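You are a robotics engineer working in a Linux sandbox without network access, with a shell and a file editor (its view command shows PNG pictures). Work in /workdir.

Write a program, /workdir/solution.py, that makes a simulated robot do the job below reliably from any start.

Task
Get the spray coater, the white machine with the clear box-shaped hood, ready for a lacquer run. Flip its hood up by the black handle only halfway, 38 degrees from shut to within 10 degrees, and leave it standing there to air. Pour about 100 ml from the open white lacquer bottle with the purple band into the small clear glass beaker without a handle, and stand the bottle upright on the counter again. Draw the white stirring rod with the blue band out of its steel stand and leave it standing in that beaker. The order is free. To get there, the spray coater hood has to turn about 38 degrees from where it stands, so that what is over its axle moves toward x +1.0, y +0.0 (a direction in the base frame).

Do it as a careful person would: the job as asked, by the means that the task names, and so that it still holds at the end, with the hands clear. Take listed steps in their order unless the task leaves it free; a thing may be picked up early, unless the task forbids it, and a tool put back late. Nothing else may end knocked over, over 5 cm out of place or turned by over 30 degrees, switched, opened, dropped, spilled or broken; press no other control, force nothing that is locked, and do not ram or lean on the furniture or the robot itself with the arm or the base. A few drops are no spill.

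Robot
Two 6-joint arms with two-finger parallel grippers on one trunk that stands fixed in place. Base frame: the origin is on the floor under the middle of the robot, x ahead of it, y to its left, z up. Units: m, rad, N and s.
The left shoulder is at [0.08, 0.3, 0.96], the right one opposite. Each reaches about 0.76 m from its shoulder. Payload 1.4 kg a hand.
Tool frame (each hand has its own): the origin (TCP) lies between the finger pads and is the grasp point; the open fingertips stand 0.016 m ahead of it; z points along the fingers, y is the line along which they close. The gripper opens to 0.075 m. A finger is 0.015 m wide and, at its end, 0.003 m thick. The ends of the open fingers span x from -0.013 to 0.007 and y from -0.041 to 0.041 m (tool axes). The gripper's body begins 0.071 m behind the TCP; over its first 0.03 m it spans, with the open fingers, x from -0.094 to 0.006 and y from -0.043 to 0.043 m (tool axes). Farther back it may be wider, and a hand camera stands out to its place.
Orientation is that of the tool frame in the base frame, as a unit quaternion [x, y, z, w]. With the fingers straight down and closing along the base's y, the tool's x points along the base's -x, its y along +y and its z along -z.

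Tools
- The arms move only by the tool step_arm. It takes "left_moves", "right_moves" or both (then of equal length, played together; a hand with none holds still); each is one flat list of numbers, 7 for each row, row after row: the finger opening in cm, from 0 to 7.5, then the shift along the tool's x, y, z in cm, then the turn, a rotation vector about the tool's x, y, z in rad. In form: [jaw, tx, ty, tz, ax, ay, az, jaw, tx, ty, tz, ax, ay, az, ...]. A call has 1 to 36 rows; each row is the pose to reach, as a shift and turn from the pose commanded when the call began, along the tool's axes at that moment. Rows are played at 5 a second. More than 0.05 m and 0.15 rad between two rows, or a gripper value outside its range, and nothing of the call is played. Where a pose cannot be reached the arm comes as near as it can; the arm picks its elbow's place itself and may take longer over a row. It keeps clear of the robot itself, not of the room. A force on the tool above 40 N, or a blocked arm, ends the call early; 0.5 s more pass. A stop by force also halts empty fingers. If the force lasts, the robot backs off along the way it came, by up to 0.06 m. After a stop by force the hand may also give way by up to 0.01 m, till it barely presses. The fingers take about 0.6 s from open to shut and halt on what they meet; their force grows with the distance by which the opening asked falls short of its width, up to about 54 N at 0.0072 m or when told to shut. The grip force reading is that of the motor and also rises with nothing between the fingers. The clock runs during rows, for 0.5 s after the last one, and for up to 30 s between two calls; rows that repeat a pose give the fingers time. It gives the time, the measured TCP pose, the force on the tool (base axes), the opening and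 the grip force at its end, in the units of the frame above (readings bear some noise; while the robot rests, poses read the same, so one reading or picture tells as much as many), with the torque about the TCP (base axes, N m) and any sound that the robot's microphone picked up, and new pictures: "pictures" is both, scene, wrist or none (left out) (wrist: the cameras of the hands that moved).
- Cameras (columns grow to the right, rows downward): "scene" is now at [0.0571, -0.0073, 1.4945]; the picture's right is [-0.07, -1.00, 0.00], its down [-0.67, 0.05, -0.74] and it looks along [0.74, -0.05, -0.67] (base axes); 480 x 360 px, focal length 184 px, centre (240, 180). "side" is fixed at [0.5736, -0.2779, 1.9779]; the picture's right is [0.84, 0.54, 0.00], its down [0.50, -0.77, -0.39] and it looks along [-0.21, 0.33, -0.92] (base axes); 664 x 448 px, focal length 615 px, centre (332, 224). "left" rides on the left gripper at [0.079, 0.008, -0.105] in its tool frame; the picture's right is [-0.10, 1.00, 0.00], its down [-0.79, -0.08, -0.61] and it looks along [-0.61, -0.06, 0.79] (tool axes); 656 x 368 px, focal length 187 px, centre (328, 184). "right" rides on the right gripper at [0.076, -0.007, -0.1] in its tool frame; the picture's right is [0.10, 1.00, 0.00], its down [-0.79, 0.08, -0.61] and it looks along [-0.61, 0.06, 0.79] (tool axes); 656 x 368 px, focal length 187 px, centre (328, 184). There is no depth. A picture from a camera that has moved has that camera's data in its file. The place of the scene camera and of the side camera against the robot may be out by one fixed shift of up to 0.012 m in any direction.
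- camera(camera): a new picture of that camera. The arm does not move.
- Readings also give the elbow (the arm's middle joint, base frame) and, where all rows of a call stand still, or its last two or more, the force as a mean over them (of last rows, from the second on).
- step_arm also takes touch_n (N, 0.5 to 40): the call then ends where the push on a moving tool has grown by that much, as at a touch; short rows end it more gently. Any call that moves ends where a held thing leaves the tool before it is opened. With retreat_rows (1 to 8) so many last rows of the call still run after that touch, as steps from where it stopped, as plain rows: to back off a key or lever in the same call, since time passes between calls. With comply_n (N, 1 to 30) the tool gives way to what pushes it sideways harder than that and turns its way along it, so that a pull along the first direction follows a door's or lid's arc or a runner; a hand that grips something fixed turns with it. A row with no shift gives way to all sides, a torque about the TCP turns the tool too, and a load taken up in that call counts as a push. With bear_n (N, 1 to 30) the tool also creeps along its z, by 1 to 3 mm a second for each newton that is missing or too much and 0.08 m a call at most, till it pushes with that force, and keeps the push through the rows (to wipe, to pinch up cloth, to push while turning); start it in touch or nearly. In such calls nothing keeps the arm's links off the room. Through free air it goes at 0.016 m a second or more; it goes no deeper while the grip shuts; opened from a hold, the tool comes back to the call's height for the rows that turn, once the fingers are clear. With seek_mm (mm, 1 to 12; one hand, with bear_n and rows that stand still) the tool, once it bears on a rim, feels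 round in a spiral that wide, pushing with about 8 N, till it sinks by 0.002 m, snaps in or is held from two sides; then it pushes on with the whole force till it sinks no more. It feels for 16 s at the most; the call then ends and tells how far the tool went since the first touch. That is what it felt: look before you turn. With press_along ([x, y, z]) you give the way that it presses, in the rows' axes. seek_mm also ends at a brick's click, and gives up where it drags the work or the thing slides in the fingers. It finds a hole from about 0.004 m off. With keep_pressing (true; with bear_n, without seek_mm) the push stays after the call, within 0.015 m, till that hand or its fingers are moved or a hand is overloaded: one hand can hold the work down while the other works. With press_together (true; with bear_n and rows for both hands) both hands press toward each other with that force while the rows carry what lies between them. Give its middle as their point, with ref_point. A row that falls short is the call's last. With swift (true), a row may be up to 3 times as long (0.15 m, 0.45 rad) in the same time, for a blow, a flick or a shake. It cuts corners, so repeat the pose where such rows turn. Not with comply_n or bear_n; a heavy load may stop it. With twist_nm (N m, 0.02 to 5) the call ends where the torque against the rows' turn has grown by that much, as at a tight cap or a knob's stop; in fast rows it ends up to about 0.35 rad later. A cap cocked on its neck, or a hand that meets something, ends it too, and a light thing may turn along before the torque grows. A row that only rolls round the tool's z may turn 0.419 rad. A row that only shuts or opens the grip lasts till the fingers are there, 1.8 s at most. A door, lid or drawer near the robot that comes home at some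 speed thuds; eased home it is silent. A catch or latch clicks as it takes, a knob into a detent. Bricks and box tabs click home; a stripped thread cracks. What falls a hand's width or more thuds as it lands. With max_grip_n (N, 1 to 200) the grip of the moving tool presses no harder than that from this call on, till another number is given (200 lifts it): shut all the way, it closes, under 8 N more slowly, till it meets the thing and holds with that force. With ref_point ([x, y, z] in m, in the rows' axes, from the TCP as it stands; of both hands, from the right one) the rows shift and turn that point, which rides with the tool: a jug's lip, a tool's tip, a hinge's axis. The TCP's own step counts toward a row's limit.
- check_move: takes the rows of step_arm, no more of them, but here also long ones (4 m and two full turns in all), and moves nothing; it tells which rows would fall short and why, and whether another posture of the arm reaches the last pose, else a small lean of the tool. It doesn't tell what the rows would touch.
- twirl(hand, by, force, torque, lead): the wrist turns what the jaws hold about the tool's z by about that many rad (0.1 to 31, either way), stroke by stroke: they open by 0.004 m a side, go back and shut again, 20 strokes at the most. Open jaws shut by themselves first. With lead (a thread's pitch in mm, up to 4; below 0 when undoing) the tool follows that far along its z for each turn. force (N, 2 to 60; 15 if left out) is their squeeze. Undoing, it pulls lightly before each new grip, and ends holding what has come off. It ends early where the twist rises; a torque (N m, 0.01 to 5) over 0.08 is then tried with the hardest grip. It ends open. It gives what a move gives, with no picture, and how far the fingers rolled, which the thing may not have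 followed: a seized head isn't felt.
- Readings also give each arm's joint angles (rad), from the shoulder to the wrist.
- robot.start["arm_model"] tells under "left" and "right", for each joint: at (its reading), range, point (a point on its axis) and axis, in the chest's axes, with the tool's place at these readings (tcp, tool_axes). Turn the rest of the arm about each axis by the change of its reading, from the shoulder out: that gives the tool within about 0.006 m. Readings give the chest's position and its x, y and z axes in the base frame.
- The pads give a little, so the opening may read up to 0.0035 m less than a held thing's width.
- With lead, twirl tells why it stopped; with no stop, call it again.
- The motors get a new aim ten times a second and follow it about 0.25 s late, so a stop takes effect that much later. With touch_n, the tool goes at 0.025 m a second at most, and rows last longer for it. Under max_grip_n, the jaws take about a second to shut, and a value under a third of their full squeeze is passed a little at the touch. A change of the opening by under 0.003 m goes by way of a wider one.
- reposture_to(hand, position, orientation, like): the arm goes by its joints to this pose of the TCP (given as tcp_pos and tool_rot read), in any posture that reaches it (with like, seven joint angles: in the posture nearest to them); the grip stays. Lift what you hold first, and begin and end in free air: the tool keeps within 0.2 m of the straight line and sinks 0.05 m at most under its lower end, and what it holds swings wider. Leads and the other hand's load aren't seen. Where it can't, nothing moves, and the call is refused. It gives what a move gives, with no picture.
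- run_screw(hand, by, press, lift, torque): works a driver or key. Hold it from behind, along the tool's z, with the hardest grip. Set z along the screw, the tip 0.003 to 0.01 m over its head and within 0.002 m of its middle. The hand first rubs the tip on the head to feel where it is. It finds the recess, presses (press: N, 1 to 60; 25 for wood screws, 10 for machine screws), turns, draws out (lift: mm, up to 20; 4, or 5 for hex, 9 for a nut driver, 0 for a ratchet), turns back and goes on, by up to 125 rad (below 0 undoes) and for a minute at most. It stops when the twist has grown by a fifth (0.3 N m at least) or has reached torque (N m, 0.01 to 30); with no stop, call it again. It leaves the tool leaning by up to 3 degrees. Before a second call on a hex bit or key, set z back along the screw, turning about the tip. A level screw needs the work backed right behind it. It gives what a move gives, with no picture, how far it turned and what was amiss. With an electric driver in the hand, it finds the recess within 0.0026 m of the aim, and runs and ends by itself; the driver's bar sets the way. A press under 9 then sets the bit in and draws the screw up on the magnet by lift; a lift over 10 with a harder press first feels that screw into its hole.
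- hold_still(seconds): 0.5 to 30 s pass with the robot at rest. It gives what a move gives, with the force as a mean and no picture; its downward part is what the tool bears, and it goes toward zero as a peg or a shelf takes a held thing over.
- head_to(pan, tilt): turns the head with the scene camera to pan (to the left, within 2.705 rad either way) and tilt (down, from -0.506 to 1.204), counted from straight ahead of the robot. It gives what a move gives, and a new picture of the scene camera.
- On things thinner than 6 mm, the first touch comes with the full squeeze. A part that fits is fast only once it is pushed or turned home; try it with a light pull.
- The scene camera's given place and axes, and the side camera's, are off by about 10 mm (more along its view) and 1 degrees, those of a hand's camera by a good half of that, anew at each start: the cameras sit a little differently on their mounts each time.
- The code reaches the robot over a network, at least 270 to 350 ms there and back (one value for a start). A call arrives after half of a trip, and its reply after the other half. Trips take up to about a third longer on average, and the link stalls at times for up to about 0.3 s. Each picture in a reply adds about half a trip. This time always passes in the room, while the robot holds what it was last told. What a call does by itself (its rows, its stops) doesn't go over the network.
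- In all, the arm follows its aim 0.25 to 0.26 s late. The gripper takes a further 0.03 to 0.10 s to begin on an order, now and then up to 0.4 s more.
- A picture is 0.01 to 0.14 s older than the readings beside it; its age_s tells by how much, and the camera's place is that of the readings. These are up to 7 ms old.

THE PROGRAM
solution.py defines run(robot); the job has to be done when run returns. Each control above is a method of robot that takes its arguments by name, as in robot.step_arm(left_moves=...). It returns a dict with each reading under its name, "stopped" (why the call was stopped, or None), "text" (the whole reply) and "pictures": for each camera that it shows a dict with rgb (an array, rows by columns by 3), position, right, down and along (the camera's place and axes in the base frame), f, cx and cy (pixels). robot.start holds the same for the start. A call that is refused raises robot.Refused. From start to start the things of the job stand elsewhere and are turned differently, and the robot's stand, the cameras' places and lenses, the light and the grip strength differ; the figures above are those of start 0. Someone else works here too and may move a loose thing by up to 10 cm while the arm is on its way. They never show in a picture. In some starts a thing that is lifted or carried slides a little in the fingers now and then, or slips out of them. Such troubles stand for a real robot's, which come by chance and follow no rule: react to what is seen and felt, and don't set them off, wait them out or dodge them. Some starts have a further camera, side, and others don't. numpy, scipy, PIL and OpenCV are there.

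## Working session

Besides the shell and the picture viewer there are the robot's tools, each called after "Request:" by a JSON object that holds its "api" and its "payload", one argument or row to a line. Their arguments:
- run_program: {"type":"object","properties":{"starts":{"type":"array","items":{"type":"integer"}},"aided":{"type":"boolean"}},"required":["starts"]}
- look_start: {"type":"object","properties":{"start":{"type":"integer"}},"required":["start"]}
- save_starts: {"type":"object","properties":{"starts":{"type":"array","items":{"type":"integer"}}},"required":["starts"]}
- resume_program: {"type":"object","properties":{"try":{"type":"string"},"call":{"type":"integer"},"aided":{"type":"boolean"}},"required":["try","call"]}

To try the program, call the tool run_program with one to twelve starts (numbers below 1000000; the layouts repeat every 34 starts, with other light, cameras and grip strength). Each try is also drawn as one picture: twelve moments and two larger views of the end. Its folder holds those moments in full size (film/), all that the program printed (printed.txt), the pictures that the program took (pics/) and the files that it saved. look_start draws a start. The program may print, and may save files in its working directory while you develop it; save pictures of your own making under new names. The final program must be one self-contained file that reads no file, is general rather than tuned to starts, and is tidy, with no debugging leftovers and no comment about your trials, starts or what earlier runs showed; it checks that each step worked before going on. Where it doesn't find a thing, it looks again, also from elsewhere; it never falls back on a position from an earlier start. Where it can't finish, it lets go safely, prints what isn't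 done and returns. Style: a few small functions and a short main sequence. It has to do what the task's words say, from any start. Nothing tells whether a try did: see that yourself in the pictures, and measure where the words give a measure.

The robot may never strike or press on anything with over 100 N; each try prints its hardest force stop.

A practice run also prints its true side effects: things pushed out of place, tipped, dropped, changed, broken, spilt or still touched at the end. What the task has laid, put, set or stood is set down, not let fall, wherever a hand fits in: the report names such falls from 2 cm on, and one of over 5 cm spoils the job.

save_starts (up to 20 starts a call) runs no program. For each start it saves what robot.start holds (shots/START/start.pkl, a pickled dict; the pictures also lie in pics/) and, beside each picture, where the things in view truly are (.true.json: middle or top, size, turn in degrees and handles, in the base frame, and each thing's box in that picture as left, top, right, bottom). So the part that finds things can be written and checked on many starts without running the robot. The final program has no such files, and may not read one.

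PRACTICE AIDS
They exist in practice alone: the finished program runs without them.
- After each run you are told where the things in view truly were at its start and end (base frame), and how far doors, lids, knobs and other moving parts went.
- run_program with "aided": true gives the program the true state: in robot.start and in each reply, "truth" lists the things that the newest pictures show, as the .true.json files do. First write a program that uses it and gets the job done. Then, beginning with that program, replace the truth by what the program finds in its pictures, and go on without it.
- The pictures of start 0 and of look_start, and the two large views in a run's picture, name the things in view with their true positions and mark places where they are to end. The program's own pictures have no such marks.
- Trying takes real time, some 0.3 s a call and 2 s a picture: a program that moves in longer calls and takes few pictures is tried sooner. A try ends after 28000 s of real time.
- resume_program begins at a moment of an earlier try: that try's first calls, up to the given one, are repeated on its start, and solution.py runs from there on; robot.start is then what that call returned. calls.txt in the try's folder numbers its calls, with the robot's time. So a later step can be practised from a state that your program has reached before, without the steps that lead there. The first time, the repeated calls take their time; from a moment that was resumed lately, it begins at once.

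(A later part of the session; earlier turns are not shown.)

```bash
cd /workdir/dev; cat s/c_models.py s/d_plan.py
```

```text
def line(start, end, n):
    return np.linspace(start, end, n + 2, axis=-2)[..., 1:-1, :]


def sides(corners, n):
    corners = np.array(corners) / 1000
    return [line(a, b, n) for a, b in zip(corners, np.roll(corners, -1, 0))]


def panel_box(x, left, right, low, high, n):
    return sides([(x, left, low), (x, right, low), (x, right, high), (x, left, high)], n)


def button(y):
    a = np.linspace(0, 2 * np.pi, 10, endpoint=False)
    return np.c_[np.full(10, 17.7), y - 9.5 * np.cos(a), 46.8 + 9.5 * np.sin(a)] / 1000


def around(view, places, height, radius, angle, n, axis=Z):
    """A stroke on round things standing at places. Each of height, radius and angle is a number or
    (from, to); angle 0 faces the camera, -1 and 1 are the left and right outline."""
    height, radius, angle = (np.linspace(*np.broadcast_to(v, 2), n)[:, None] for v in (height, radius, angle))
    axis = np.asarray(axis)[..., None, :]
    right = np.cross(axis, view.p - places[:, None])
    angle = angle * np.arccos(np.minimum(radius / np.linalg.norm(right, axis=-1, keepdims=True), 0.5))
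    right = unit(right)
    return places[:, None] + height * axis + radius * (np.cos(angle) * np.cross(right, axis) + np.sin(angle) * right)


def outline(view, places, height, radius, n, axis=Z):
    """Both sides of round things, each with the thing on its left."""
    return [around(view, places, height, radius, 1, n, axis), around(view, places, height, radius, -1, n, axis)[:, ::-1]]


def either_way(edge):
    """For an outline that may be lighter or darker than what lies behind it."""
    return np.abs(edge.reshape(len(edge), -1, 3).mean(-1)).repeat(3, 1)


def mean(parts):
    return np.concatenate(parts, -1).mean(-1)


def both(a, b):
    return np.sqrt(np.maximum(a, 0) * np.maximum(b, 0))


def coater_score(view, places):
    """Display, name strip, switch, buttons and blue bed. The coater's place is under the shut hood's handle."""
    at = places[:, None]
    dark = panel_box(22, -1.6, -107.8, 31.6, 61.6, 8) + panel_box(22, 158, -158, 73.6, 84.7, 12)[::2]
    red = panel_box(18, 143, 121.7, 31.5, 63.3, 3) + [button(34), button(84)[::-1]]
    blue = sides([(64.5, 89, 92), (64.5, -89, 92), (202, -89, 92), (202, 89, 92)], 6)
    return mean([view.edge(colour, at + stroke, scale) for colour, strokes, scale in
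                 ((DARK, dark, 1.5), (RED, red, 0.7), (BLUE, blue, 0.5)) for stroke in strokes])


def hood_score(view, coater, angles):
    """The black handle: two stems, and a bar that ends at them."""
    width = 0.009 * view.f / np.linalg.norm(coater + HANDLE - view.p)

    def dark(start, end, n):
        stroke = (HANDLE - HINGE + line(start, end, n)) @ rot(np.radians(-angles) * Y)
        return view.ridge(DARK, coater + HINGE + stroke, 0.5, width)

    stems = [dark((0.012, y, 0), (0.03, y, 0), 3) for y in (-0.05, 0.05)]
    beyond = [dark(0.058 * side, 0.09 * side, 5) for side in (Y, -Y)]
    return mean([dark(-0.045 * Y, 0.045 * Y, 12), *stems]) - mean(beyond)


def band(ring):
    return [ring(0.1045, BOTTLE_R, (-0.85, 0.85), 10), ring(0.117, BOTTLE_R, (0.85, -0.85), 10)]


def bottle_score(view, places):
    """From above: the outline, the band, the plain shoulder, the collar and the dark mouth."""
    ring = partial(around, view, places)
    body = outline(view, places, (0.012, 0.128), BOTTLE_R, 9) + [ring(0.001, 0.0335, (-0.8, 0.8), 6)]
    body += outline(view, places, (0.143, 0.164), (0.0315, 0.0165), 3)
    plain = [ring(0.126, BOTTLE_R, (-0.7, 0.7), 5), ring(0.15, 0.026, (-0.6, 0.6), 5), ring((0.122, 0.158), (BOTTLE_R, 0.021), 0, 5)]
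    neck = ring(0.1716, 0.0148, (-1, 1), 12)
    return mean([either_way(view.edge(DARK, s, 0.25)) for s in body] + [view.edge(PURPLE, s, 0.2) for s in band(ring)]
                + [0.5 - np.abs(view.edge(DARK, s, 0.25)) for s in plain]
                + [view.ridge(DARK, neck, 0.3), view.ridge(PURPLE, neck, 0.1), view.edge(DARK, ring(BOTTLE_H, 0.0114, (-2, 1.7), 12), 0.6)])


def near_bottle_score(view, places):
    """From close by: both outlines, the dark collar over a plain shoulder, and the band if it is on this side."""
    ring = partial(around, view, places)
    body = outline(view, places, (0.045, 0.128), BOTTLE_R, 9)
    shoulder = outline(view, places, (0.143, 0.164), (0.0315, 0.0165), 6)
    flanks = [mean([either_way(view.edge(DARK, s, 0.15)) for s in flank]) for flank in zip(body, shoulder)]
    collar = mean([view.ridge(DARK, ring(0.1716, 0.0148, (-0.9, 0.9), 12), 0.6, 3)])
    rough = mean([np.abs(view.edge(DARK, ring(*at, (-0.7, 0.7), 6), 0.15)) for at in ((0.126, BOTTLE_R), (0.15, 0.026))])
    return both(both(*flanks), collar * (1 - rough)) + 0.15 * mean([view.edge(PURPLE, s, 0.2) for s in band(ring)])


def held_bottle_score(view, places, axis):
    """As much of the bottle as the hand that holds it sees: its foot or its collar, by where it is held."""
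    ring = partial(around, view, places, axis=axis)
    body = outline(view, places, (0.012, 0.085), BOTTLE_R, 12, axis)
    foot = mean([either_way(view.edge(DARK, ring(0.001, 0.0335, (-0.8, 0.8), 15), 0.2))])
    collar = mean([view.ridge(DARK, ring(0.1716, 0.0148, (-0.9, 0.9), 12), 0.6, 3)])
    return (mean([either_way(view.edge(DARK, s, 0.2)) for s in body]) + np.maximum(foot, collar)
            + mean([view.edge(PURPLE, s, 0.2) for s in band(ring)])) / 3


def beaker_base(view, places, scale):
    """The ring in the beaker's bottom, or the lacquer that covers it."""
    width = max(1.5, 0.0045 * view.f / np.linalg.norm(places[0] - view.p))
    ring = view.ridge(DARK, around(view, places, 0.001, 0.0235, (-2, 2), 32), scale, width)
    lacquer = outline(view, places, (0.004, 0.02), 0.033, 5) + [around(view, places, 0.003, 0.033, (-0.9, 0.9), 16)]
    return np.maximum(mean([ring]), mean([view.edge(PURPLE, s, 0.15) for s in lacquer]))


def beaker_score(view, places):
    """From above, the rim shows as a dark ring, and the full measure of lacquer as a purple patch."""
    ring = partial(around, view, places)
    rim = view.ridge(DARK, ring(0.0945, 0.0344, (-2, 2), 32), 0.2)
    patch = outline(view, places, (0.004, LEVEL), 0.033, 6)
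    patch += [ring(0.004, 0.033, (-0.9, 0.9), 14), ring(LEVEL, 0.033, (1.1, 2.9), 14)]
    filled = mean([view.edge(PURPLE, s, 0.08) for s in patch]) - 0.18
    return np.maximum(both(mean([rim]), beaker_base(view, places, 0.2)), filled)


def near_beaker_score(view, places):
    """From close by, the walls show."""
    walls = [mean([np.abs(view.edge(DARK, s, 0.15))]) for s in outline(view, places, (0.005, 0.065), 0.0343, 12)]
    return both(np.minimum(*walls), beaker_base(view, places, 0.1))


def lacquer_level(view, place):
    """How high the purple reaches on the beaker's far wall. Dark spots, such as a finger, count neither way."""
    heights = np.arange(-0.006, 0.08, 0.0005)
    wall = view.project(around(view, place + heights[:, None] * Z, 0, 0.0325, (1.2, 2.8), 32))
    counter = view.project(around(view, place[None], 0, 0.045, (-1.2, 1.2), 24))
    purple, blue, red, dark = (view.sample(colour, wall) - np.nanmedian(view.sample(colour, counter))
                               for colour in (PURPLE, (0, -1, 1), RED, DARK))
    wet = (purple > 0.06) & (blue > 0.06) & (red > -0.08)
    filled = np.cumsum(np.where(wet, 0.65, np.where(dark > 0.6, -0.05, -0.5)).mean(1))
    return max(heights[filled.argmax()], 0) if filled.max() > 2 else 0


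def rod_score(view, places, axis=Z):
    """The rod whose lower end is at places."""
    blue = outline(view, places, (0.179, 0.192), ROD_R, 6, axis)
    blue += [around(view, places, 0.177, ROD_R, (-0.4, 0.4), 4, axis), around(view, places, 0.194, ROD_R, (0.4, -0.4), 4, axis)]
    shaft = outline(view, places, (0.075, 0.165), ROD_R, 6, axis)
    return mean([view.edge(BLUE, s, 0.5) for s in blue] + [either_way(view.edge(DARK, s, 0.25)) for s in shaft])


def stand_score(view, places):
    """The steel stand with the rod in it."""
    tube = outline(view, places, (0.015, 0.065), 0.01, 8)
    foot = around(view, places, 0.005, 0.028, (-1.4, 1.4), 16)
    stand = mean([view.edge(DARK, s, 0.4) for s in tube] + [view.edge(BLUE, foot, 0.15)])
    return both(stand, rod_score(view, places + 0.008 * Z))


def near_stand_score(view, places):
    """From close by, the tube's mouth shows and the stand's foot does not."""
    tube = [either_way(view.edge(DARK, s, 0.2)) for s in outline(view, places, (0.035, 0.07), 0.01, 9)]
    mouth = view.ridge(DARK, around(view, places, STAND_H, 0.0055, (-1, 1), 8), 0.3, 2.5)
    return both(both(mean(tube), mean([mouth])), rod_score(view, places + 0.008 * Z))


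def leaning_rod_score(view, beaker, tops):
    """The rod that stands in the beaker with its top at tops."""
    axis = unit(tops - beaker - 0.04 * Z)
    return rod_score(view, tops - ROD_L * axis, axis)


# For each thing its model and the least score that counts as seeing it.
FROM_ABOVE = {"bottle": (bottle_score, 0.32), "beaker": (beaker_score, 0.34), "rod": (stand_score, 0.36)}
FROM_CLOSE = {"bottle": (near_bottle_score, 0.45), "beaker": (near_beaker_score, 0.45), "rod": (near_stand_score, 0.45)}

FINGER = np.array([(-42.4, 37.5, -32.7), (-8.8, 37.5, 16.3), (3.2, 37.5, 16.2), (4, 40, 16.4),
                   (6.9, 43.1, -14.4), (8, 50.7, -35.7)]) / 1000


def finger_score(view, shifts):
    """The outline of the open fingers, in the tool's frame."""
    return mean([-side * view.edge(DARK, line(a, b, n) * (1, side, 1) - shifts[:, None], 1.2)
                 for side in (1, -1) for a, b, n in zip(FINGER, FINGER[1:], (14, 3, 2, 9, 8))])


# Balls (x, y, z, radius) that fill half of a hand, and (height, radius) that fill a carried thing.
FINGER_BALLS = np.array([(-3, 2, 10, 7), (-8, 4, -8, 12), (-4, 7, -35, 13), (-30, 7, -35, 13), (-8, 12, -62, 16),
                         (-44, 12, -60, 16), (-80, 12, -64, 16)]) / 1000
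BODY_BALLS = np.array([(-18, 22, -93, 26), (-70, 22, -93, 26), (-44, 0, -125, 34), (-44, 0, -170, 40),
                       (-44, 0, -215, 50), (82, 0, -110, 22), (35, 0, -125, 15)]) / 1000
LOAD_BALLS = {"bottle": np.array([(25, 42), (55, 37), (85, 37), (120, 37), (155, 24), (178, 16)]) / 1000,
              "rod": np.c_[np.linspace(0, ROD_L, 11), np.full(11, 0.008)]}


# Boxes from the coater's place: the counter, the coater, its neighbours, and the clutter in front of those.
FIXED_BOXES = [((-0.2, -2, -1), (1, 2, 0)), ((0.012, -0.168, 0), (0.33, 0.168, 0.09)),
               ((0.04, 0.2, 0), (1, 2, 0.25)), ((0.1, -2, 0), (1, -0.17, 0.27)),
               ((-0.12, 0.36, 0), (1, 2, 0.05)), ((-0.15, 0.45, 0), (1, 2, 0.15)), ((-0.09, -2, 0), (1, -0.315, 0.03))]
HOOD_BOXES = [((0.032, -0.162, 0.09), (0.32, 0.162, 0.27)), ((-0.005, -0.055, 0.193), (0.035, 0.055, 0.203))]
# The loose things as posts (radius, height).
POSTS = {"bottle": [(BOTTLE_R, 0.15), (0.017, BOTTLE_H)], "beaker": [(BEAKER_R + 0.003, BEAKER_H)],
         "stand": [(0.028, 0.008), (0.01, STAND_H)], "rod": [(0.005, ROD_L + 0.01)]}


class Grip:
    """How a long thing sits in a hand: its lower end in the tool's frame, and the hand's pitch when it is upright."""

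    def __init__(self, name, height, pitch, jaw):
        self.name, self.pitch, self.jaw = name, pitch, jaw
        self.foot = -height * self.axis

    @property
    def axis(self):
        return Z @ tool(0, self.pitch)

    def pose(self, foot, azimuth, lean=np.eye(3)):
        """The hand's pose that puts the thing's lower end there."""
        R = lean @ tool(azimuth, self.pitch)
        return foot - R @ self.foot, R


def backed(pose, distance):
    return pose[0] - distance * pose[1][:, 2], pose[1]


def box(points, low, high):
    outside = np.maximum(np.array(low) - points, points - np.array(high))
    return np.linalg.norm(np.maximum(outside, 0), axis=-1) + np.minimum(outside.max(-1), 0)


def post(points, radius, height):
    return box(np.stack([np.hypot(points[..., 0], points[..., 1]), points[..., 2]], -1), (-1, -1), (radius, height))


def distances(places, hood, points):
    """From points to the trunk, the counter, the machines and the loose things."""
    at = points - places["coater"]
    on_hood = (at - HINGE) @ turn(Y, hood) + HINGE
    found = {"fixed": np.min([post(points, 0.07, 1.6)] + [box(at, *corners) for corners in FIXED_BOXES], 0),
             "hood": np.min([box(on_hood, *corners) for corners in HOOD_BOXES], 0)}
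    for name, posts in POSTS.items():
        if name in places:
            found[name] = np.min([post(points - places[name], *size) for size in posts], 0)
    return found


class Arm:
    """An arm's joints. The methods take many poses at once."""

    def __init__(self, start, side):
        model = start["arm_model"][side]
        free = np.ptp(model["range"], axis=1) > 0
        self.at, self.span, self.points, self.axes = (np.array(model[k])[free] for k in ("at", "range", "point", "axis"))
        self.chest, self.tcp, self.tool = start["chest position"], model["tcp"], np.transpose(model["tool_axes"])

    def forward(self, q):
        """Position, orientation and how both change with each joint."""
        M, t, pivots, hinges = np.tile(np.eye(3), (len(q), 1, 1)), self.chest, [], []
        for point, axis, angle in zip(self.points, self.axes, (q - self.at).T):
            pivots.append(M @ point + t)
            hinges.append(M @ axis)
            M = M @ rot(angle[:, None] * axis)
            t = pivots[-1] - M @ point
        p, hinges = M @ self.tcp + t, np.stack(hinges, 1)
        return p, M @ self.tool, np.concatenate([np.cross(hinges, p[:, None] - np.stack(pivots, 1)), 0.2 * hinges], -1)

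    def solve(self, p, R):
        """The joint angles, and the room (m) left to their ends and to a stretched elbow: below zero out of reach."""
        q = np.tile(self.at, (len(p), 1))
        for _ in range(20):
            at, S, J = self.forward(q)
            error = np.c_[p - at, 0.2 * rotvec(R @ S.swapaxes(1, 2))]
            step = np.linalg.solve(J @ J.swapaxes(1, 2) + 1e-4 * np.eye(6), J @ error[..., None])[..., 0]
            q = np.clip(q + step / np.maximum(1, np.abs(step).max(1, keepdims=True) / 0.4), *self.span.T)
        room = np.c_[0.15 * (q - self.span[:, 0]), 0.15 * (self.span[:, 1] - q), 0.066 * np.maximum(q[:, 2] - 0.25, 0) ** 2]
        return q, room.min(1) - 3 * np.linalg.norm(error, axis=1)

    def strain(self, p, R, forces):
        """The aims under which the soft joints stand at these poses and push with these forces (N)."""
        q = self.solve(p, R)[0]
        torques = (self.forward(q)[2][..., :3] * forces[:, None]).sum(-1)
        return self.forward(q + torques / STIFFNESS)[:2]


def best(options, margins, purpose=None):
    """The option that keeps farthest from things and from the joints' ends, over the fewest poses."""
    rated = [(margins(*option), option) for option in options]
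    room, option = min(rated, key=lambda pair: (np.exp(-pair[0] / 0.006) + 0.001).sum())
    if purpose: note("plan", purpose, [getattr(o, "side", getattr(o, "pitch", o)) for o in option if not isinstance(o, list)], "room", round(1000 * room.min()))  #DEV
    if purpose and room.min() < 0:
        raise Trouble(f"there is no room to {purpose}")
    return option
```

```bash
cd /workdir/dev; cat s/e_hand.py
```

```text
class Trouble(Exception):
    """A step did not go as planned."""


class Blocked(Trouble):
    """The arm could not follow its aim."""


class Hand:
    """One arm. It is given poses in the room; its camera tells how its readings differ from those."""

    def __init__(self, bench, side):
        self.bench, self.robot, self.side = bench, bench.robot, side
        self.arm, self.sign = Arm(self.robot.start, side), 1 if side == "left" else -1
        self.shift, self.twist, self.doubt = np.zeros(3), np.eye(3), 8
        self.jaw, self.grip = OPEN, None
        self.read(self.robot.start)
        self.aim = self.p, self.R
        view = View(self.robot.start["pictures"][side])
        view.p, view.R = self.R.T @ (view.p - self.p), self.R.T @ view.R
        self.camera = view.p + search(partial(finger_score, view), np.zeros(3), [0.02] * 3, 0.002)[1], view.R

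    def read(self, reply):
        self.p = np.array(reply[f"{self.side}_tcp_pos"])
        self.R = Rotation.from_quat(reply[f"{self.side}_tool_rot"]).as_matrix()
        self.opening, self.joints = reply[f"{self.side}_opening"], reply[f"{self.side}_joint angles"]

    @property
    def pose(self):
        return self.p + self.shift, self.twist @ self.R

    @property
    def lag(self):
        """How far the soft arm is commanded beyond where it is."""
        return self.aim[0] - self.p, self.aim[1] @ self.R.T

    def send(self, control, **arguments):
        try:
            reply = control(**arguments)
        except self.robot.Refused as refusal:
            raise Trouble(refusal) from None
        self.read(reply)
        return reply

    def play(self, aims, **options):
        """Sends these aims as rows, and keeps track of the last one that the arm has taken."""
        for first in range(0, len(aims), 36):
            part, (p, R), lag = aims[first:first + 36], self.aim, self.lag
            rows = [float(v) for q, S in part for v in (100 * self.jaw, *100 * (q - p) @ R, *rotvec(R.T @ S))]
            reply = self.send(self.robot.step_arm, **{f"{self.side}_moves": rows}, **options)
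            short = re.search(r"as far as the arm can: rows? (\d+)", reply["text"])
            self.aim = (self.p, self.R) if reply["stopped"] else part[int(short[1]) - 1 if short else -1]
            trace(self, reply)  #DEV
            if self.grip and self.opening < self.grip.jaw / 2:
                grip, self.grip = self.grip, None
                self.let_go(min(grip.jaw + 0.02, OPEN))
                raise Trouble(f"the {grip.name} slipped out of the fingers")
            if reply["stopped"]:
                self.handle_stop(reply["stopped"], part[-1], *lag)
            elif short:
                raise Trouble(f"the {self.side} arm fell short")
        return reply

    def handle_stop(self, why, goal, lag, sag):
        """A stop puts the aim at the hand, and a loaded arm then sinks: it is given a known aim again.
        The load's sag alone may be taken for a block; then the move goes on."""
        sagged = self.grip and "blocked;" in why and np.linalg.norm(goal[0] - lag - self.p) < 0.06
        if self.grip:
            self.aim = goal if sagged else (self.p + lag, sag @ self.R)
            reply = self.send(self.robot.reposture_to, hand=self.side, position=self.aim[0].tolist(), like=self.joints,
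                              orientation=Rotation.from_matrix(self.aim[1]).as_quat().tolist())
            trace(self, reply)  #DEV
        if not sagged:
            raise (Blocked if "blocked" in why else Trouble)(why)

    def move(self, *way, pace=0.02, loose=False):
        """Through these poses at pace (m a row). Unless loose, the arm's present lag is made up for."""
        lag, sag = (np.zeros(3), np.eye(3)) if loose else self.lag
        aims = [(p - self.shift + lag, sag @ self.twist.T @ R) for p, R in way]
        self.play(between([self.aim] + aims, pace, 3.3 * pace))

    def nudge(self, start, end):
        """Moves the aim by the small step between these poses, which the joints follow more evenly than a move."""
        self.play([(self.aim[0] + end[0] - start[0], end[1] @ start[1].T @ self.aim[1])])

    def set_jaw(self, jaw, force=200):
        self.jaw = jaw
        self.play([self.aim] * 3, max_grip_n=force)

    def margins(self, way, grip=None, jaw=None, skip=()):
        """For each pose, the room (m) that is left to things or, counted alike, to the joints' ends."""
        p, R = map(np.array, zip(*way))
        half = np.r_[FINGER_BALLS + (0, (grip.jaw if jaw is None else jaw) / 2, 0, 0), BODY_BALLS]
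        balls = np.r_[half, half * (1, -1, 1, 1)]
        if grip:
            shape, skip = LOAD_BALLS[grip.name], (*skip, grip.name)
            balls = np.r_[balls, np.c_[grip.foot + shape[:, :1] * grip.axis, shape[:, 1]]]
        points = p[:, None] + balls[:, :3] @ R.transpose(0, 2, 1)
        found = distances(self.bench.places, self.bench.hood, points)
        gaps = np.min([d - balls[:, 3] for name, d in found.items() if name not in skip], (0, 2))
        return np.minimum(gaps, self.arm.solve(p - self.shift, self.twist.T @ R)[1])

    def travel(self, goal):
        """To the goal: straight, or drawn back and raised where things are in the way."""
        ways = [[self.pose, goal]]
        for x, z in product((1, 0.42, 0.36, 0.3), (0, 1.1, 1.17, 1.25)):
            via = [(np.array([min(p[0], x), p[1], max(p[2], z)]), R) for p, R in ways[0]]
            ways += [[self.pose, *through, goal] for through in (via, via[:1], via[1:])]
        here = self.margins([self.pose], self.grip, self.jaw)
        way, = best([[way] for way in ways],
                    lambda way: self.margins(between(way, 0.02, 0.15), self.grip, self.jaw) - np.minimum(here - 0.005, 0), "move")
        self.move(*way[1:], pace=0.02 if self.grip else 0.04, loose=not self.grip)

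    def park(self):
        """Out of the head's view of the counter."""
        x, pitch = (0.34, self.grip.pitch) if self.grip else (0.25, 45)
        goal = np.array([x, 0.41 * self.sign, 1.08]), tool(0, pitch)
        if np.linalg.norm(self.pose[0] - goal[0]) > 0.05:
            self.travel(goal)
            self.shift = np.zeros(3)
            if not self.grip and np.linalg.norm(self.lag[0]) > 0.012:
                self.aim = self.p, self.R

    def picture(self):
        """A picture at rest, with its camera in the tool's frame."""
        view = View(self.play([self.aim], pictures="wrist")["pictures"][self.side])
        view.p, view.R = self.camera
        return view

    def look(self, settle=True):
        """A picture with its camera in the room. To settle is to correct the hand's pose by it."""
        view = self.picture()
        if self.grip and self.grip.name == "bottle":
            self.check_grip(view)
        if settle:
            view.R = self.pose[1] @ self.camera[1]
            self.twist, self.doubt = view.level(self.doubt) @ self.twist, 4
        p, R = self.pose
        view.p, view.R = p + R @ self.camera[0], R @ self.camera[1]
        if settle:
            self.shift = self.shift + self.bench.register(view)
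        note("look", self.side, "shift", 1000 * self.shift, "twist", np.degrees(rotvec(self.twist)))  #DEV
        return view

    def check_grip(self, view):
        """Follows the bottle where it slides or turns between the fingers."""
        grip = self.grip
        height = -grip.foot @ grip.axis

        def placed(fits):
            axis = -np.sin(10 * fits[:, 2:]) * Z - np.cos(10 * fits[:, 2:]) * X
            return fits[:, :1] * X + fits[:, 1:2] * Z - height * axis, axis

        def likeness(fits):
            return held_bottle_score(view, *placed(fits)) - 2 * np.linalg.norm(fits - guess, axis=1)

        guess = np.r_[(grip.foot + height * grip.axis)[::2], np.radians(grip.pitch) / 10]
        score, fit = search(likeness, guess, (0.024, 0.014, 0.024), 0.002)
        note("held", round(float(score), 2), 1000 * placed(fit[None])[0][0], np.degrees(10 * fit[2]).round(1))  #DEV
        if score > 0.36:
            grip.foot, grip.pitch = placed(fit[None])[0][0], np.degrees(10 * fit[2])

    def let_go(self, jaw, away=0.075):
        """Takes the strain off the arm, opens and draws back."""
        p, R = self.pose
        self.move((p, R), pace=0.01, loose=True)
        self.grip = None
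        self.set_jaw(jaw)
        self.move(backed((p, R), 0.01), backed((p, R), away), pace=0.012, loose=True)


class Bench:
    """The robot's hands, and where it has seen the things."""

    def __init__(self, robot):
        self.robot, self.places, self.hood, self.level, self.tried = robot, {}, 0, 0, set()
        self.hands = [Hand(self, side) for side in ("left", "right")]

    @property
    def free_hands(self):
        return [hand for hand in self.hands if not hand.grip]

    def head_views(self):
        for pan, tilt in ((0, 0.8), (0.35, 0.9), (-0.35, 0.9)):
            view = View(self.robot.head_to(pan=pan, tilt=tilt)["pictures"]["scene"])
            view.level()
            yield view

    def find_coater(self):
        for view in self.head_views():
            _, place = search(partial(coater_score, view), np.array([0.65, 0, COUNTER]), (0.2, 0.45, 0), 0.005)
            score, place = search(partial(coater_score, view), place, (0.04, 0.02, 0.04), 0.004)
            if score > 0.4:
                self.places["coater"] = np.r_[place[:2], COUNTER]
                return
        raise Trouble("the spray coater could not be found")

    def register(self, view):
        """Shifts the view's camera so that it sees the coater at its place, and returns the shift."""
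        score, place = search(partial(coater_score, view), self.places["coater"], [0.045] * 3, 0.003)
        note("coater", round(float(score), 2))  #DEV
        shift = (self.places["coater"] - place) * (score > 0.3)
        view.p = view.p + shift
        return shift

    def views(self):
        for view in self.head_views():
            self.register(view)
            yield view
        for hand in self.hands:
            if not hand.grip:
                hand.travel((np.array([0.3, 0.15 * hand.sign, 1.16]), tool(-15 * hand.sign, 50)))
            view = hand.look()
            hand.park()
            yield view

    def believes(self, name, place, strength):
        """A faint match counts only where the thing was expected."""
        expected = name in self.places and np.linalg.norm(place - self.places[name]) < 0.012
        return strength > (0.75 if expected else 1)

    def spot(self, view, names):
        """Seeks these things all over the counter and returns those that it saw."""
        seen = set()
        if "hood" in names:
            score, (angle,) = search(partial(hood_score, view, self.places["coater"]), np.array([38.0]), [42], 0.25)
            note("spot hood", round(float(score), 2), angle.round(1))  #DEV
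            if score > 0.5:
                self.hood = angle
                seen.add("hood")
        for name in names & set(FROM_ABOVE):
            model, least = FROM_ABOVE[name]
            middle = self.places["coater"] * (1, 0, 1) - 0.08 * X
            score, place = search(partial(model, view), middle, (0.13, 0.45, 0), 0.004)
            note("spot", name, round(float(score), 2), 1000 * place)  #DEV
            if self.believes(name, place, score / least):
                self.places[name] = place
                seen.add(name)
        if "rod" in seen:
            self.places["stand"] = self.places["rod"]
        return seen

    def find(self, name, view, spans=(0.11, 0.11, 0.018), sights=FROM_CLOSE):
        """Corrects a thing's place by a hand's view."""
        (model, least), expected = sights[name], self.places[name]
        score, place = search(partial(model, view), expected, spans, 0.003)
        note("find", name, round(float(score), 2), 1000 * (place - expected))  #DEV
        if not self.believes(name, place, score / least):
            raise Trouble(f"the {name} is no longer where it was")
        self.places[name] = place
        if np.linalg.norm((place - expected)[:2]) > 0.035:
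            raise Trouble(f"the {name} has been moved")

    def survey(self, *needed):
        """Looks for all things, with the hands out of the way, and from elsewhere too for the needed ones."""
        for hand in self.hands:
            hand.park()
        missing = {"hood", *FROM_ABOVE} - {hand.grip.name for hand in self.hands if hand.grip}
        for view in self.views():
            missing -= self.spot(view, missing)
            if not missing & set(needed):
                return
        raise Trouble(f"the {' and the '.join(missing & set(needed))} could not be found")

    def handle(self, angle):
        return self.places["coater"] + HINGE + turn(Y, angle) @ (HANDLE - HINGE)
```

```bash
cd /workdir/dev; cat s/f_steps.py; cat devlog.py; cat devfake.py; cat devfail.py
```

```text
def unfold(bench):
    """Lifts the hands from beside the counter and looks over it."""
    for hand in bench.hands:
        hand.move((np.array([0.26, hand.p[1], 1.0]), tool(0, 85)), pace=0.04, loose=True)
    bench.find_coater()
    bench.survey()


def hood_pose(hand, angle, shut, raised, roll):
    """A hand on the near half of the handle. Its azimuth and pitch change with the angle, so as to stay in reach."""
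    azimuth, pitch = shut + np.subtract(raised, shut) * angle / HOOD_ANGLE
    return hand.bench.handle(angle) + 0.018 * hand.sign * Y, turn(Y, pitch) @ tool(azimuth * hand.sign, 0, roll)


def hood_margins(hand, *posture):
    way = [hood_pose(hand, angle, *posture) for angle in np.linspace(hand.bench.hood, HOOD_ANGLE + 2, 5)]
    return hand.margins([backed(way[0], distance) for distance in (0.11, 0.07, 0.03)] + way, jaw=0.035, skip=["hood"])


def swing_hood(hand, *posture):
    """Turns the hood in strokes. Each ends with the hand just bearing it, and the readings then tell its angle."""
    bench, hinge = hand.bench, hand.bench.places["coater"] + HINGE

    def bearing():
        x, _, z = hand.pose[0] - hinge
        return np.degrees(np.arctan2(z, -x))

    def aims(angles, push):
        p, R = map(np.array, zip(*[hood_pose(hand, angle, *posture) for angle in angles]))
        return list(zip(*hand.arm.strain(p - hand.shift, hand.twist.T @ R, push * unit(np.cross(Y, p - hinge)))))

    hand.shift = hood_pose(hand, bench.hood, *posture)[0] - hand.p
    zero, drag = bearing() - bench.hood, HOOD_DRAG
    for _ in range(7):
        stroke = np.clip(HOOD_ANGLE + 1 - bench.hood, -13.5, 13.5)
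        angles = bench.hood + stroke * np.array([0, 0.25, 0.5, 0.75, 1, 1, 1, 1])
        way = aims(angles, HOOD_WEIGHT + np.sign(stroke) * drag) + aims(angles[-1:], HOOD_WEIGHT)
        with suppress(Blocked):  # the soft arm may fall far behind its aim; the next stroke goes on from there
            hand.play(between([hand.aim] + way, 0.012, 0.04))
        bench.hood = bearing() - zero
        note("hood", bench.hood.round(1), "aim", angles[-1].round(1), "drag", drag)  #DEV
        if abs(HOOD_ANGLE - bench.hood) < 3 or hand.opening < 0.005:
            return
        drag += 1.5 * (np.sign(stroke) * (angles[-1] - bench.hood) > 2)


def raise_hood(bench):
    """raise the hood halfway"""
    bench.survey("hood")
    if abs(bench.hood - HOOD_ANGLE) < 5:
        return
    if bottle_in_the_way(bench):
        pour_lacquer(bench)
    shut, raised = product((0, 12), (0, 12, 24)), product((-25, -12), (-10, -18))
    hand, *posture = best(product(bench.free_hands, shut, raised, (90, -90)), hood_margins, "reach the handle")
    hand.jaw, grasp = 0.035, hood_pose(hand, bench.hood, *posture)
    hand.travel(backed(grasp, 0.11))
    for distance in (0.055, 0.004):
        hand.look()
        hand.move(backed(grasp, distance), pace=0.012)
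    try:
        hand.set_jaw(0, force=35)
        if not 0.005 < hand.opening < 0.02:
            raise Trouble("the fingers missed the handle")
        swing_hood(hand, *posture)
    finally:
        hand.set_jaw(0.032)
        p, R = hand.pose
        away = unit(R[:, 2] * (-1, -1, 0)) + 0.15 * Z
        hand.move((p + 0.004 * Z, R), (p + 0.004 * Z + 0.08 * away, R), pace=0.007, loose=True)
    bench.survey("hood")
    if abs(bench.hood - HOOD_ANGLE) > 5:
        raise Trouble(f"the hood stands at {bench.hood:.0f} degrees")


def pour_pose(bench, grip, tilt, azimuth, side):
    """The bottle tips sideways from the hand, clear above the beaker's rim, and its lip comes down over the beaker."""
    toward, tilts = azimuth + 82 * side, (0, 30, 45, 58, 72, 88)
    along = np.interp(tilt, tilts, (-0.1, -0.06, -0.03, -0.017, -0.012, -0.012))
    above = np.interp(tilt, tilts, (0.2, 0.18, 0.15, 0.09, 0.071, 0.065))
    lip = bench.places["beaker"] + along * heading(toward) + (BEAKER_H + above) * Z
    lean = turn(heading(toward + 90), tilt)
    return grip.pose(lip - lean @ (BOTTLE_H * Z + NECK_R * heading(toward)), azimuth, lean)


def reach_margins(hand, grip, place, azimuth, rise=0.06):
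    """For the way in to a standing thing, and up with it."""
    grasp = grip.pose(place, azimuth)
    way = [backed(grasp, d) for d in (0.13, 0.09, 0.05, 0.02, 0)] + [grip.pose(place + rise * Z, azimuth)]
    return np.r_[hand.margins(way, jaw=OPEN, skip=[grip.name]), 0.005 if (grip.name, hand, azimuth) in hand.bench.tried else 1]


def take(hand, grip, azimuth, jaw, stops, lift=0.0):
    """Closes in on a standing thing, looking at it from each stop, and grips it."""
    def grasp():
        return grip.pose(hand.bench.places[grip.name] + lift * Z, azimuth)

    hand.bench.tried.add((grip.name, hand, azimuth))
    hand.jaw = jaw
    hand.travel(backed(grasp(), stops[0]))
    for stop in (*stops[1:], 0):
        hand.bench.find(grip.name, hand.look())
        hand.move(backed(grasp(), stop), pace=0.012)
    hand.set_jaw(0)
    if abs(hand.opening - grip.jaw) > 0.006:
        hand.let_go(jaw)
        raise Trouble(f"the fingers missed the {grip.name}")
    hand.grip = grip


def pour_margins(hand, grip, *posture):
    return hand.margins([pour_pose(hand.bench, grip, tilt, *posture) for tilt in (0, 30, 45, 58, 75, 90)], grip)


def pour_posture(hand, grip, purpose=None):
    return best(product([hand], [grip], range(-72, 73, 8), (1, -1)), pour_margins, purpose)[2:]


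def pour(bench, hand):
    """Tips the bottle a little at a time while the hand's camera watches the lacquer rise."""
    def pose(tilt):
        return pour_pose(bench, hand.grip, tilt, *posture)

    posture, tilt, rise = pour_posture(hand, hand.grip, "pour"), 0, 0
    hand.travel(pose(0))
    try:
        for tilt in (0, 30, 45, 58):
            hand.move(pose(tilt))
        view = hand.look()
        bench.find("beaker", view)
        bench.level = lacquer_level(view, bench.places["beaker"])
        while bench.level + rise / 2 < LEVEL - 0.0005:
            step = 2.2 if not bench.level else 0.8 * (rise < 0.0018)
            tilt += step
            if tilt > 100:
                raise Trouble("the bottle is empty")
            if not bench.level or np.linalg.norm((pose(tilt)[0] - hand.pose[0])[:2]) > 0.009:
                hand.move(pose(tilt), pace=0.012)
            elif step:
                hand.nudge(pose(tilt - step), pose(tilt))
            view = hand.look(settle=False)
            if not lacquer_level(view, bench.places["beaker"]):  # lacquer bends the light that shows its bottom
                bench.find("beaker", view, (0.009, 0.009, 0))
            rise = lacquer_level(view, bench.places["beaker"]) - bench.level
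            note("tilt", round(tilt, 1), "level", round(1000 * (bench.level + rise), 1))  #DEV
            if rise < -0.008:
                raise Trouble("the lacquer in the beaker is no longer seen")
            bench.level += rise
    finally:
        for back in (65, 45, 30, 0):
            if back < tilt and hand.grip:
                hand.move(pose(back), pace=0.03)


def clear_of_hood(bench, place):
    """The nearest place where the rising hood passes a bottle."""
    x, y, _ = place - bench.places["coater"]
    return place - max(x + 0.065, 0) * (abs(y) < 0.21 and bench.hood < 25) * X


def bottle_in_the_way(bench):
    place = bench.places.get("bottle")
    return place is not None and (place - clear_of_hood(bench, place))[0] > 0.015


def put_bottle(bench, hand, azimuth):
    """Stands the bottle where it stood, or as near to it as there is room."""
    def has_room(place):
        return min(*reach_margins(hand, grip, place, azimuth), *hand.margins([grip.pose(place + 0.03 * Z, azimuth)], grip)) > 0

    grip = hand.grip
    places = [clear_of_hood(bench, bench.places["bottle"] + aside * Y) for aside in (0, -0.05, 0.05, -0.1, 0.1)]
    place = bench.places["bottle"] = next(filter(has_room, places), places[0])
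    hand.travel(grip.pose(place + 0.04 * Z, azimuth))
    hand.look(settle=False)
    for height in (0.025, 0.012):
        hand.move(grip.pose(place + height * Z, azimuth), pace=0.01)
    hand.move(grip.pose(place - 0.004 * Z, azimuth), pace=0.006, loose=True)
    hand.let_go(OPEN)


def pour_lacquer(bench):
    """pour 100 ml of lacquer into the beaker and stand the bottle upright again"""
    bench.survey("bottle", "beaker")
    if bench.level > LEVEL - 0.005:
        return

    def reaching(hand, grip, azimuth):
        return reach_margins(hand, grip, bench.places["bottle"], azimuth)

    def margins(hand, grip, azimuth):
        liking = 0.1 if grip is grips[0] else 0.008
        return np.r_[reaching(hand, grip, azimuth), pour_margins(hand, grip, *pour_posture(hand, grip)), liking]

    grips = Grip("bottle", 0.08, 20, 2 * BOTTLE_R), Grip("bottle", 0.105, 9, 2 * BOTTLE_R)
    plans = [best(product([hand], [grip], range(-70, 71, 10)), reaching) for hand in bench.free_hands for grip in grips]
    hand, grip, azimuth = best(plans, margins, "take the bottle and pour")
    take(hand, grip, azimuth, OPEN, (0.13, 0.06))
    errors = hand.shift, hand.twist
    try:
        for _ in range(2):
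            hand.move(grip.pose(bench.places["bottle"] + 0.055 * Z, azimuth), pace=0.012)
        hand.look(settle=False)
        persist(pour, bench, hand)
    finally:
        if hand.grip:
            hand.shift, hand.twist = errors
            persist(put_bottle, bench, hand, azimuth)
    bench.survey("bottle")


def dip_rod(bench, hand):
    """Looks at the beaker, lowers the rod into it with a lean toward the hand, and lets go."""
    grip = hand.grip

    def dipping(azimuth, lean):
        way = (0, 0.125), (0.0002, 0.08), (0.0007, 0.025), (0.0008, 0.002)
        return [grip.pose(bench.places["beaker"] + along * lean * heading(azimuth) + height * Z, azimuth,
                          turn(heading(azimuth + 90), -lean)) for along, height in way]

    def watching(azimuth, back, height):
        return grip.pose(bench.places["beaker"] - back * heading(azimuth) + height * Z, azimuth)

    def margins(azimuth, lean, *lookout):
        room = np.r_[hand.margins([watching(azimuth, *lookout)], grip), hand.margins(dipping(azimuth, lean), jaw=0.03, skip=["rod"])]
        return room - 0.0005 * (lean - 12) - 0.1 * (lookout[1] - 0.035)

    options = [(azimuth, lean, *lookout) for azimuth, lean, lookout in
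               product(range(-60, 61, 15), (12, 22), ((0.13, 0.035), (0.16, 0.05), (0.22, 0.11)))]
    azimuth, lean, *lookout = best(options, margins, "put the rod into the beaker")
    hand.travel(watching(azimuth, *lookout))
    view = hand.look()  #DEV
    bench.find("beaker", view, sights=FROM_ABOVE)  #DEV
    note("LEVEL", round(1000 * lacquer_level(view, bench.places["beaker"]), 1))  #DEV
    #FINAL bench.find("beaker", hand.look(), sights=FROM_ABOVE)
    hand.travel(dipping(azimuth, lean)[0])
    for pose in dipping(azimuth, lean):
        hand.move(pose, pace=0.012)
    hand.let_go(0.03, away=0.11)
    bench.places["rod"] = bench.places["beaker"] - 0.075 * heading(azimuth)


def lay_rod(bench, hand):
    """Lowers the leaning rod onto a free part of the counter, where it turns in the fingers till it lies flat."""
    def laying(x, y, azimuth):
        return [(bench.places["coater"] + (x, y, height), tool(azimuth, pitch))
                for height, pitch in ((0.17, 50), (0.13, 60), (0.075, 60), (0.022, 68))]

    flat = Grip("rod", 0.14, 68 - 90, 2 * ROD_R)
    options = product((-0.11, -0.09), np.arange(-0.3, 0.4, 0.04), range(-60, 61, 15))
    way = laying(*best(options, lambda *option: hand.margins(laying(*option), flat), "lay the rod down"))
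    hand.travel(way[0])
    for pose in (*way, way[-1]):
        hand.move(pose, pace=0.008)
    hand.let_go(0.03)


def stand_rod(bench):
    """stand the stirring rod in the beaker"""
    bench.survey("rod", "beaker")
    grip = Grip("rod", 0.14, 38, 2 * ROD_R)
    hand, azimuth = best(product(bench.free_hands, range(-60, 61, 15)), lambda hand, azimuth: reach_margins(hand, grip, bench.places["rod"], azimuth, 0.11), "reach the rod")
    take(hand, grip, azimuth, 0.045, (0.13, 0.07), 0.008)
    foot = hand.pose[0] + hand.pose[1] @ grip.foot
    for height in (0.02, 0.05, 0.1):
        hand.move(grip.pose(foot + height * Z, azimuth), pace=0.01)
    try:
        persist(dip_rod, bench, hand)
    finally:
        if hand.grip:
            persist(lay_rod, bench, hand)
    beaker = bench.places["beaker"]
    score, top = search(partial(leaning_rod_score, hand.look(), beaker), beaker + 0.18 * Z, (0.09, 0.09, 0.021), 0.003)
    note("leaning", round(float(score), 2), 1000 * (top - beaker))  #DEV
    if score < 0.5:
        raise Trouble("the rod does not stand in the beaker")


def persist(step, bench, *others):
    """Tries a step up to four times while the hands hold what they held, with a new look in between."""
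    free_hands = bench.free_hands
    for _ in range(3):
        try:
            return step(bench, *others)
        except Trouble as trouble:
            note("TROUBLE", trouble)  #DEV
            if bench.free_hands != free_hands:
                raise
            print(f"Trying again, as {trouble}.")
            bench.survey()
    return step(bench, *others)


def attempt(step, bench):
    try:
        persist(step, bench)
    except Trouble as trouble:
        print(f"Not done: {step.__doc__}, as {trouble}.")


def run(robot):
    robot = Logged(robot)  #DEV
    bench = Bench(robot)
    try:
        unfold(bench)
    except Trouble as trouble:
        print(f"Nothing is done, as {trouble}.")
        return
    for step in (raise_hood, pour_lacquer, stand_rod, raise_hood):
        attempt(step, bench)
    robot.dump()  #DEV


import pickle, sys, time, traceback
np.set_printoptions(precision=1, suppress=True, linewidth=200)
NOTES, LOG = [], []
def where():
    f = sys._getframe(2); names = []
    while f and f.f_code.co_name != 'run':
        if f.f_code.co_name not in ('play', 'call', '<lambda>'): names.append(f.f_code.co_name)
        f = f.f_back
    return '/'.join(names[::-1])
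def note(*a): NOTES.append('      ' + ' '.join(str(x) for x in a))
def trace(h, r):
    NOTES.append('%3d t%.0f %s %s p%s lag%s sag%s op%.1f %s' % (len(LOG), r['t'], where(), h.side[0], (1000 * h.p).round().astype(int), (1000 * h.lag[0]).round().astype(int), np.degrees(rotvec(h.lag[1])), 1000 * h.opening,
        (r['stopped'] or '') + ''.join(l for l in r['text'].split('\n') if 'as far as' in l or 'sound' in l or 'heard' in l)))
class Logged:
    def __init__(s, robot):
        s.robot = robot; s.start = robot.start; s.Refused = robot.Refused; LOG.append(('start', robot.start)); s.t0 = time.process_time()
    def __getattr__(s, n):
        def call(**k):
            try: r = getattr(s.robot, n)(**k)
            except Exception: s.dump(); raise
            LOG.append((where(), r)); return r
        return call
    def dump(s):
        pickle.dump(LOG, open('log.pkl', 'wb')); open('notes.txt', 'w').write('\n'.join(NOTES) + '\ncpu %.0f\n' % (time.process_time() - s.t0))


# sabotage: wrong beliefs stand for things moved after the survey
_done = set()
def _mislead(bench, key, name):
    if key in _done: return
    _done.add(key)
    rng = np.random.default_rng(int(abs(bench.robot.start["left_tcp_pos"][0] * 1e4 + bench.robot.start["right_tcp_pos"][2] * 1e6)) + len(_done))
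    for _ in range(500):
        d = rng.uniform(0.05, 0.1) * heading(rng.uniform(0, 360)); q = bench.places[name] + d; rel = q - bench.places["coater"]
        if -0.17 < rel[0] < -0.03 and abs(rel[1]) < 0.28 and all(np.linalg.norm(q - bench.places[o]) > 0.1 for o in ("bottle", "beaker", "stand") if o != name and not (name == "rod" and o == "stand")):
            note("MISLEAD", key, 1000 * d); print("mislead", key, (1000 * d).round())
            bench.places[name] = q
            if name == "rod": bench.places["stand"] = q
            return
_take, _pour, _dip = take, pour, dip_rod
def take(hand, grip, *a):
    _mislead(hand.bench, "take " + grip.name, grip.name); return _take(hand, grip, *a)
def pour(bench, hand):
    _mislead(bench, "pour", "beaker"); return _pour(bench, hand)
def dip_rod(bench, hand):
    _mislead(bench, "dip", "beaker"); return _dip(bench, hand)


def dip_rod(bench, hand):
    raise Trouble("test")
def pour_lacquer(bench):
    """skip"""
def raise_hood(bench):
    """skip"""
```

```bash
cd /workdir/dev; cat wp.py; cat replay.py; tail -30 /workdir/runs/028_start27/notes.txt; ls /workdir/runs/028_start27 /workdir/runs/028_start27/film
```

```text
# wp.py COLS run:i run:i ... -> wrist/scene pictures of log entries (notes index)
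import sys
from mont import *
ims=[]; C={}
for a in sys.argv[2:]:
    run,i=a.split(':'); L=C.setdefault(run,None) or loadlog(run); C[run]=L
    w,r=L[int(i)-1]; k,p=list(r['pictures'].items())[0]; im=p['rgb'] if k=='scene' else p['rgb'][::-1,::-1]
    im=np.ascontiguousarray(im); cv2.putText(im,a[-12:],(4,14),0,0.5,(255,255,0),1); ims.append(im)
save('/tmp/a.png',mont(ims,int(sys.argv[1])))
# replays a run's own program on its log; keeps the views given to lacquer_level
import sys,os,pickle,copy
from mont import loadlog
class Done(BaseException): pass
class Rep:
    Refused=KeyError
    def __init__(s,L): s.L=L; s.start=L[0][1]; s.i=0
    def __getattr__(s,n):
        def call(**k):
            s.i+=1
            if s.i>=len(s.L): raise Done
            return s.L[s.i][1]
        return call
def replay(run,hook,src=None):
    G={'__name__':'sol'}; exec(open(src or f'/workdir/runs/{run}/solution.py').read(),G)
    r=Rep(loadlog(run)); G['Logged'].dump=lambda s:None; hook(G,r)
    try: G['run'](r)
    except Done: pass
    return G
if __name__=='__main__':
    for run in sys.argv[1:]:
        out=[]
        def hook(G,r):
            f=G['lacquer_level']
            def g(v,place):
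                lv=f(v,place); out.append(dict(i=r.i+1,rgb=v.rgb,p=v.p.copy(),R=v.R.copy(),f=v.f,centre=v.centre,place=place.copy(),lv=lv)); return lv
            G['lacquer_level']=g
            def stop(*a): raise Done
            G['put_bottle']=stop
        replay(run,hook); pickle.dump(out,open(f'cap/{run}.pkl','wb')); print(run,[round(1000*o['lv'],1) for o in out],flush=True)
      spot hood 0.93 39.8
      spot bottle 0.35 [ 622.3 -135.5  900. ]
      spot beaker 0.7 [580.2  34.  900. ]
      spot rod 0.26 [508.  324.7 900. ]
      coater 0.58
      spot rod 0.28 [597.3  31.5 900. ]
      coater 0.56
      spot rod 0.27 [600.   28.5 900. ]
      plan move [] room 38
152 t367 attempt/persist/stand_rod/survey/views/travel/move l p[ 295  152 1156] lag[ 5 -2  4] sag[ 0.3 -0.2  0.3] op29.9 
153 t368 attempt/persist/stand_rod/survey/views/look/picture l p[ 295  152 1156] lag[ 5 -2  4] sag[ 0.2 -0.1  0.4] op29.9 
      coater 0.58
      look left shift [ 9.8  2.3 -2.2] twist [1.2 1.5 1.7]
      plan move [] room 42
154 t372 attempt/persist/stand_rod/survey/views/park/travel/move l p[ 239  409 1084] lag[ 1 -2 -2] sag[-1.2 -0.  -0.2] op29.9 
      spot rod 0.26 [713.5  91.8 900. ]
      plan move [] room 41
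155 t375 attempt/persist/stand_rod/survey/views/travel/move r p[ 300 -150 1158] lag[0 0 2] sag[-0.3  0.3 -0.2] op74.8 
156 t376 attempt/persist/stand_rod/survey/views/look/picture r p[ 300 -150 1158] lag[0 0 2] sag[-0.4  0.4 -0.4] op74.8 
      coater 0.49
      look right shift [ 13.9 -17.8  -6.4] twist [-3.4  1.7 -0.1]
      plan move [] room 43
157 t380 attempt/persist/stand_rod/survey/views/park/travel/move r p[ 238 -392 1088] lag[-2  0 -2] sag[0.9 0.5 0.1] op74.8 
      spot rod 0.27 [520.5 334.2 900. ]
      coater 0.61
      spot hood 0.92 39.9
      spot bottle 0.36 [ 621.  -135.5  900. ]
      spot beaker 0.69 [580.5  34.  900. ]
      spot rod 0.26 [510.5 324.8 900. ]
cpu 87
/workdir/runs/028_start27:
calls.txt
film
film.png
log.pkl
notes.txt
pics
printed.txt
solution.py

/workdir/runs/028_start27/film:
00_0s.png
01_15s.png
02_55s.png
03_78s.png
04_114s.png
05_145s.png
06_204s.png
07_241s.png
08_308s.png
09_333s.png
10_364s.png
11_382s.png
```

```bash
cd /workdir/dev; grep -H "leaning" /workdir/runs/02[1-8]*/notes.txt /workdir/runs/01[6-9]*/notes.txt /workdir/runs/020*/notes.txt 2>/dev/null | sed 's#/workdir/runs/##'; grep -H -c "slipped" /workdir/runs/*/notes.txt | grep -v ':0'; grep -H "left the tool" /workdir/runs/*/notes.txt | cut -c1-260
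```

```text
021_start278821/notes.txt:      leaning 0.84 [-58.9  46.5 176.3]
021_start285949/notes.txt:      leaning 0.53 [-36.2   7.9 178.7]
021_start33675/notes.txt:      leaning 0.61 [-39.7   1.5 176.3]
021_start400803/notes.txt:      leaning 0.58 [-37.3  21.6 174.2]
021_start520115/notes.txt:      leaning 0.52 [-47.8  14.2 173.4]
021_start591884/notes.txt:      leaning 0.65 [-56.1  34.  175.5]
025_start22/notes.txt:      leaning 0.62 [-73.2  -6.  177.9]
025_start23/notes.txt:      leaning 0.73 [-51.4   8.4 177. ]
025_start24/notes.txt:      leaning 0.5 [-39.2   3.9 178.3]
025_start25/notes.txt:      leaning 0.6 [-30.4   0.2 175.5]
025_start520115/notes.txt:      leaning 0.54 [-43.1  13.9 172.1]
028_start27/notes.txt:      leaning 0.44 [ -6.3   4.3 174.2]
028_start28/notes.txt:      leaning 0.81 [-61.5  16.7 174.9]
028_start29/notes.txt:      leaning 0.66 [-56.6  17.8 176.6]
028_start30/notes.txt:      leaning 0.67 [-58.3  12.4 187.5]
028_start31/notes.txt:      leaning 0.64 [ -6.9   9.9 174.9]
028_start33/notes.txt:      leaning 0.63 [-64.9  32.1 180.2]
016_start1/notes.txt:      leaning 0.55 [-25.7   6.4 178.5]
016_start1/notes.txt:      leaning 0.42 [-93.5  15.2 176.8]
016_start13/notes.txt:      leaning 0.68 [-80.8   9.2 175.7]
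016_start13/notes.txt:      leaning 0.37 [-73.9  10.3 169.9]
016_start16/notes.txt:      leaning 0.68 [-44.6  -6.  175.7]
016_start16/notes.txt:      leaning 0.38 [-92.2 -24.4 193.7]
016_start2/notes.txt:      leaning 0.73 [-38.6   7.3 177.6]
016_start2/notes.txt:      leaning 0.4 [-90.    4.1 162.4]
016_start5/notes.txt:      leaning 0.72 [-63.   -3.8 176.8]
016_start5/notes.txt:      leaning 0.45 [-59.3   0.  157.5]
016_start7/notes.txt:      leaning 0.66 [-27.3  -6.  175.3]
016_start7/notes.txt:      leaning 0.43 [-91.9 -27.  156. ]
017_start41/notes.txt:      leaning 0.6 [-35.1  -9.2 175.5]
017_start69/notes.txt:      leaning 0.59 [-35.   30.4 173.6]
017_start74/notes.txt:      leaning 0.55 [-48.4  15.2 180. ]
017_start82/notes.txt:      leaning 0.59 [-62.3  -6.8 175.3]
018_start205/notes.txt:      leaning 0.56 [-55.1  21.  175.9]
018_start210/notes.txt:      leaning 0.62 [-28.5   1.9 186.8]
018_start211/notes.txt:      leaning 0.61 [-34.5  -9.6 174.9]
018_start212/notes.txt:      leaning 0.75 [-58.1  -0.9 176.4]
018_start218/notes.txt:      leaning 0.63 [-85.9  -0.6 179.4]
018_start220/notes.txt:      leaning 0.58 [-45.4  -8.1 174.6]
019_start218/notes.txt:      leaning 0.62 [-45.9  -1.9 175.1]
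019_start222/notes.txt:      leaning 0.6 [-44.4  48.4 179.2]
019_start224/notes.txt:      leaning 0.68 [-38.3  25.1 176.3]
020_start236/notes.txt:      leaning 0.65 [-30.8  -9.  177.4]
020_start309/notes.txt:      leaning 0.61 [-21.5  34.1 173.3]
020_start344/notes.txt:      leaning 0.65 [-82.5  16.1 175.3]
020_start418/notes.txt:      leaning 0.61 [-64.8  18.4 181.3]
020_start523/notes.txt:      leaning 0.68 [-65.1   5.6 175.1]
020_start631/notes.txt:      leaning 0.65 [-73.1  25.5 175.7]
/workdir/runs/028_start28/notes.txt:2
/workdir/runs/028_start31/notes.txt:1
/workdir/runs/028_start28/notes.txt: 37 t106 attempt/persist/pour_lacquer/persist/pour/pour/travel/move r p[ 453 -104 1150] lag[0 0 0] sag[0. 0. 0.] op0.2 stopped in row 8 (right hand): the held thing left the tool; the commanded pose is now the measured one
```

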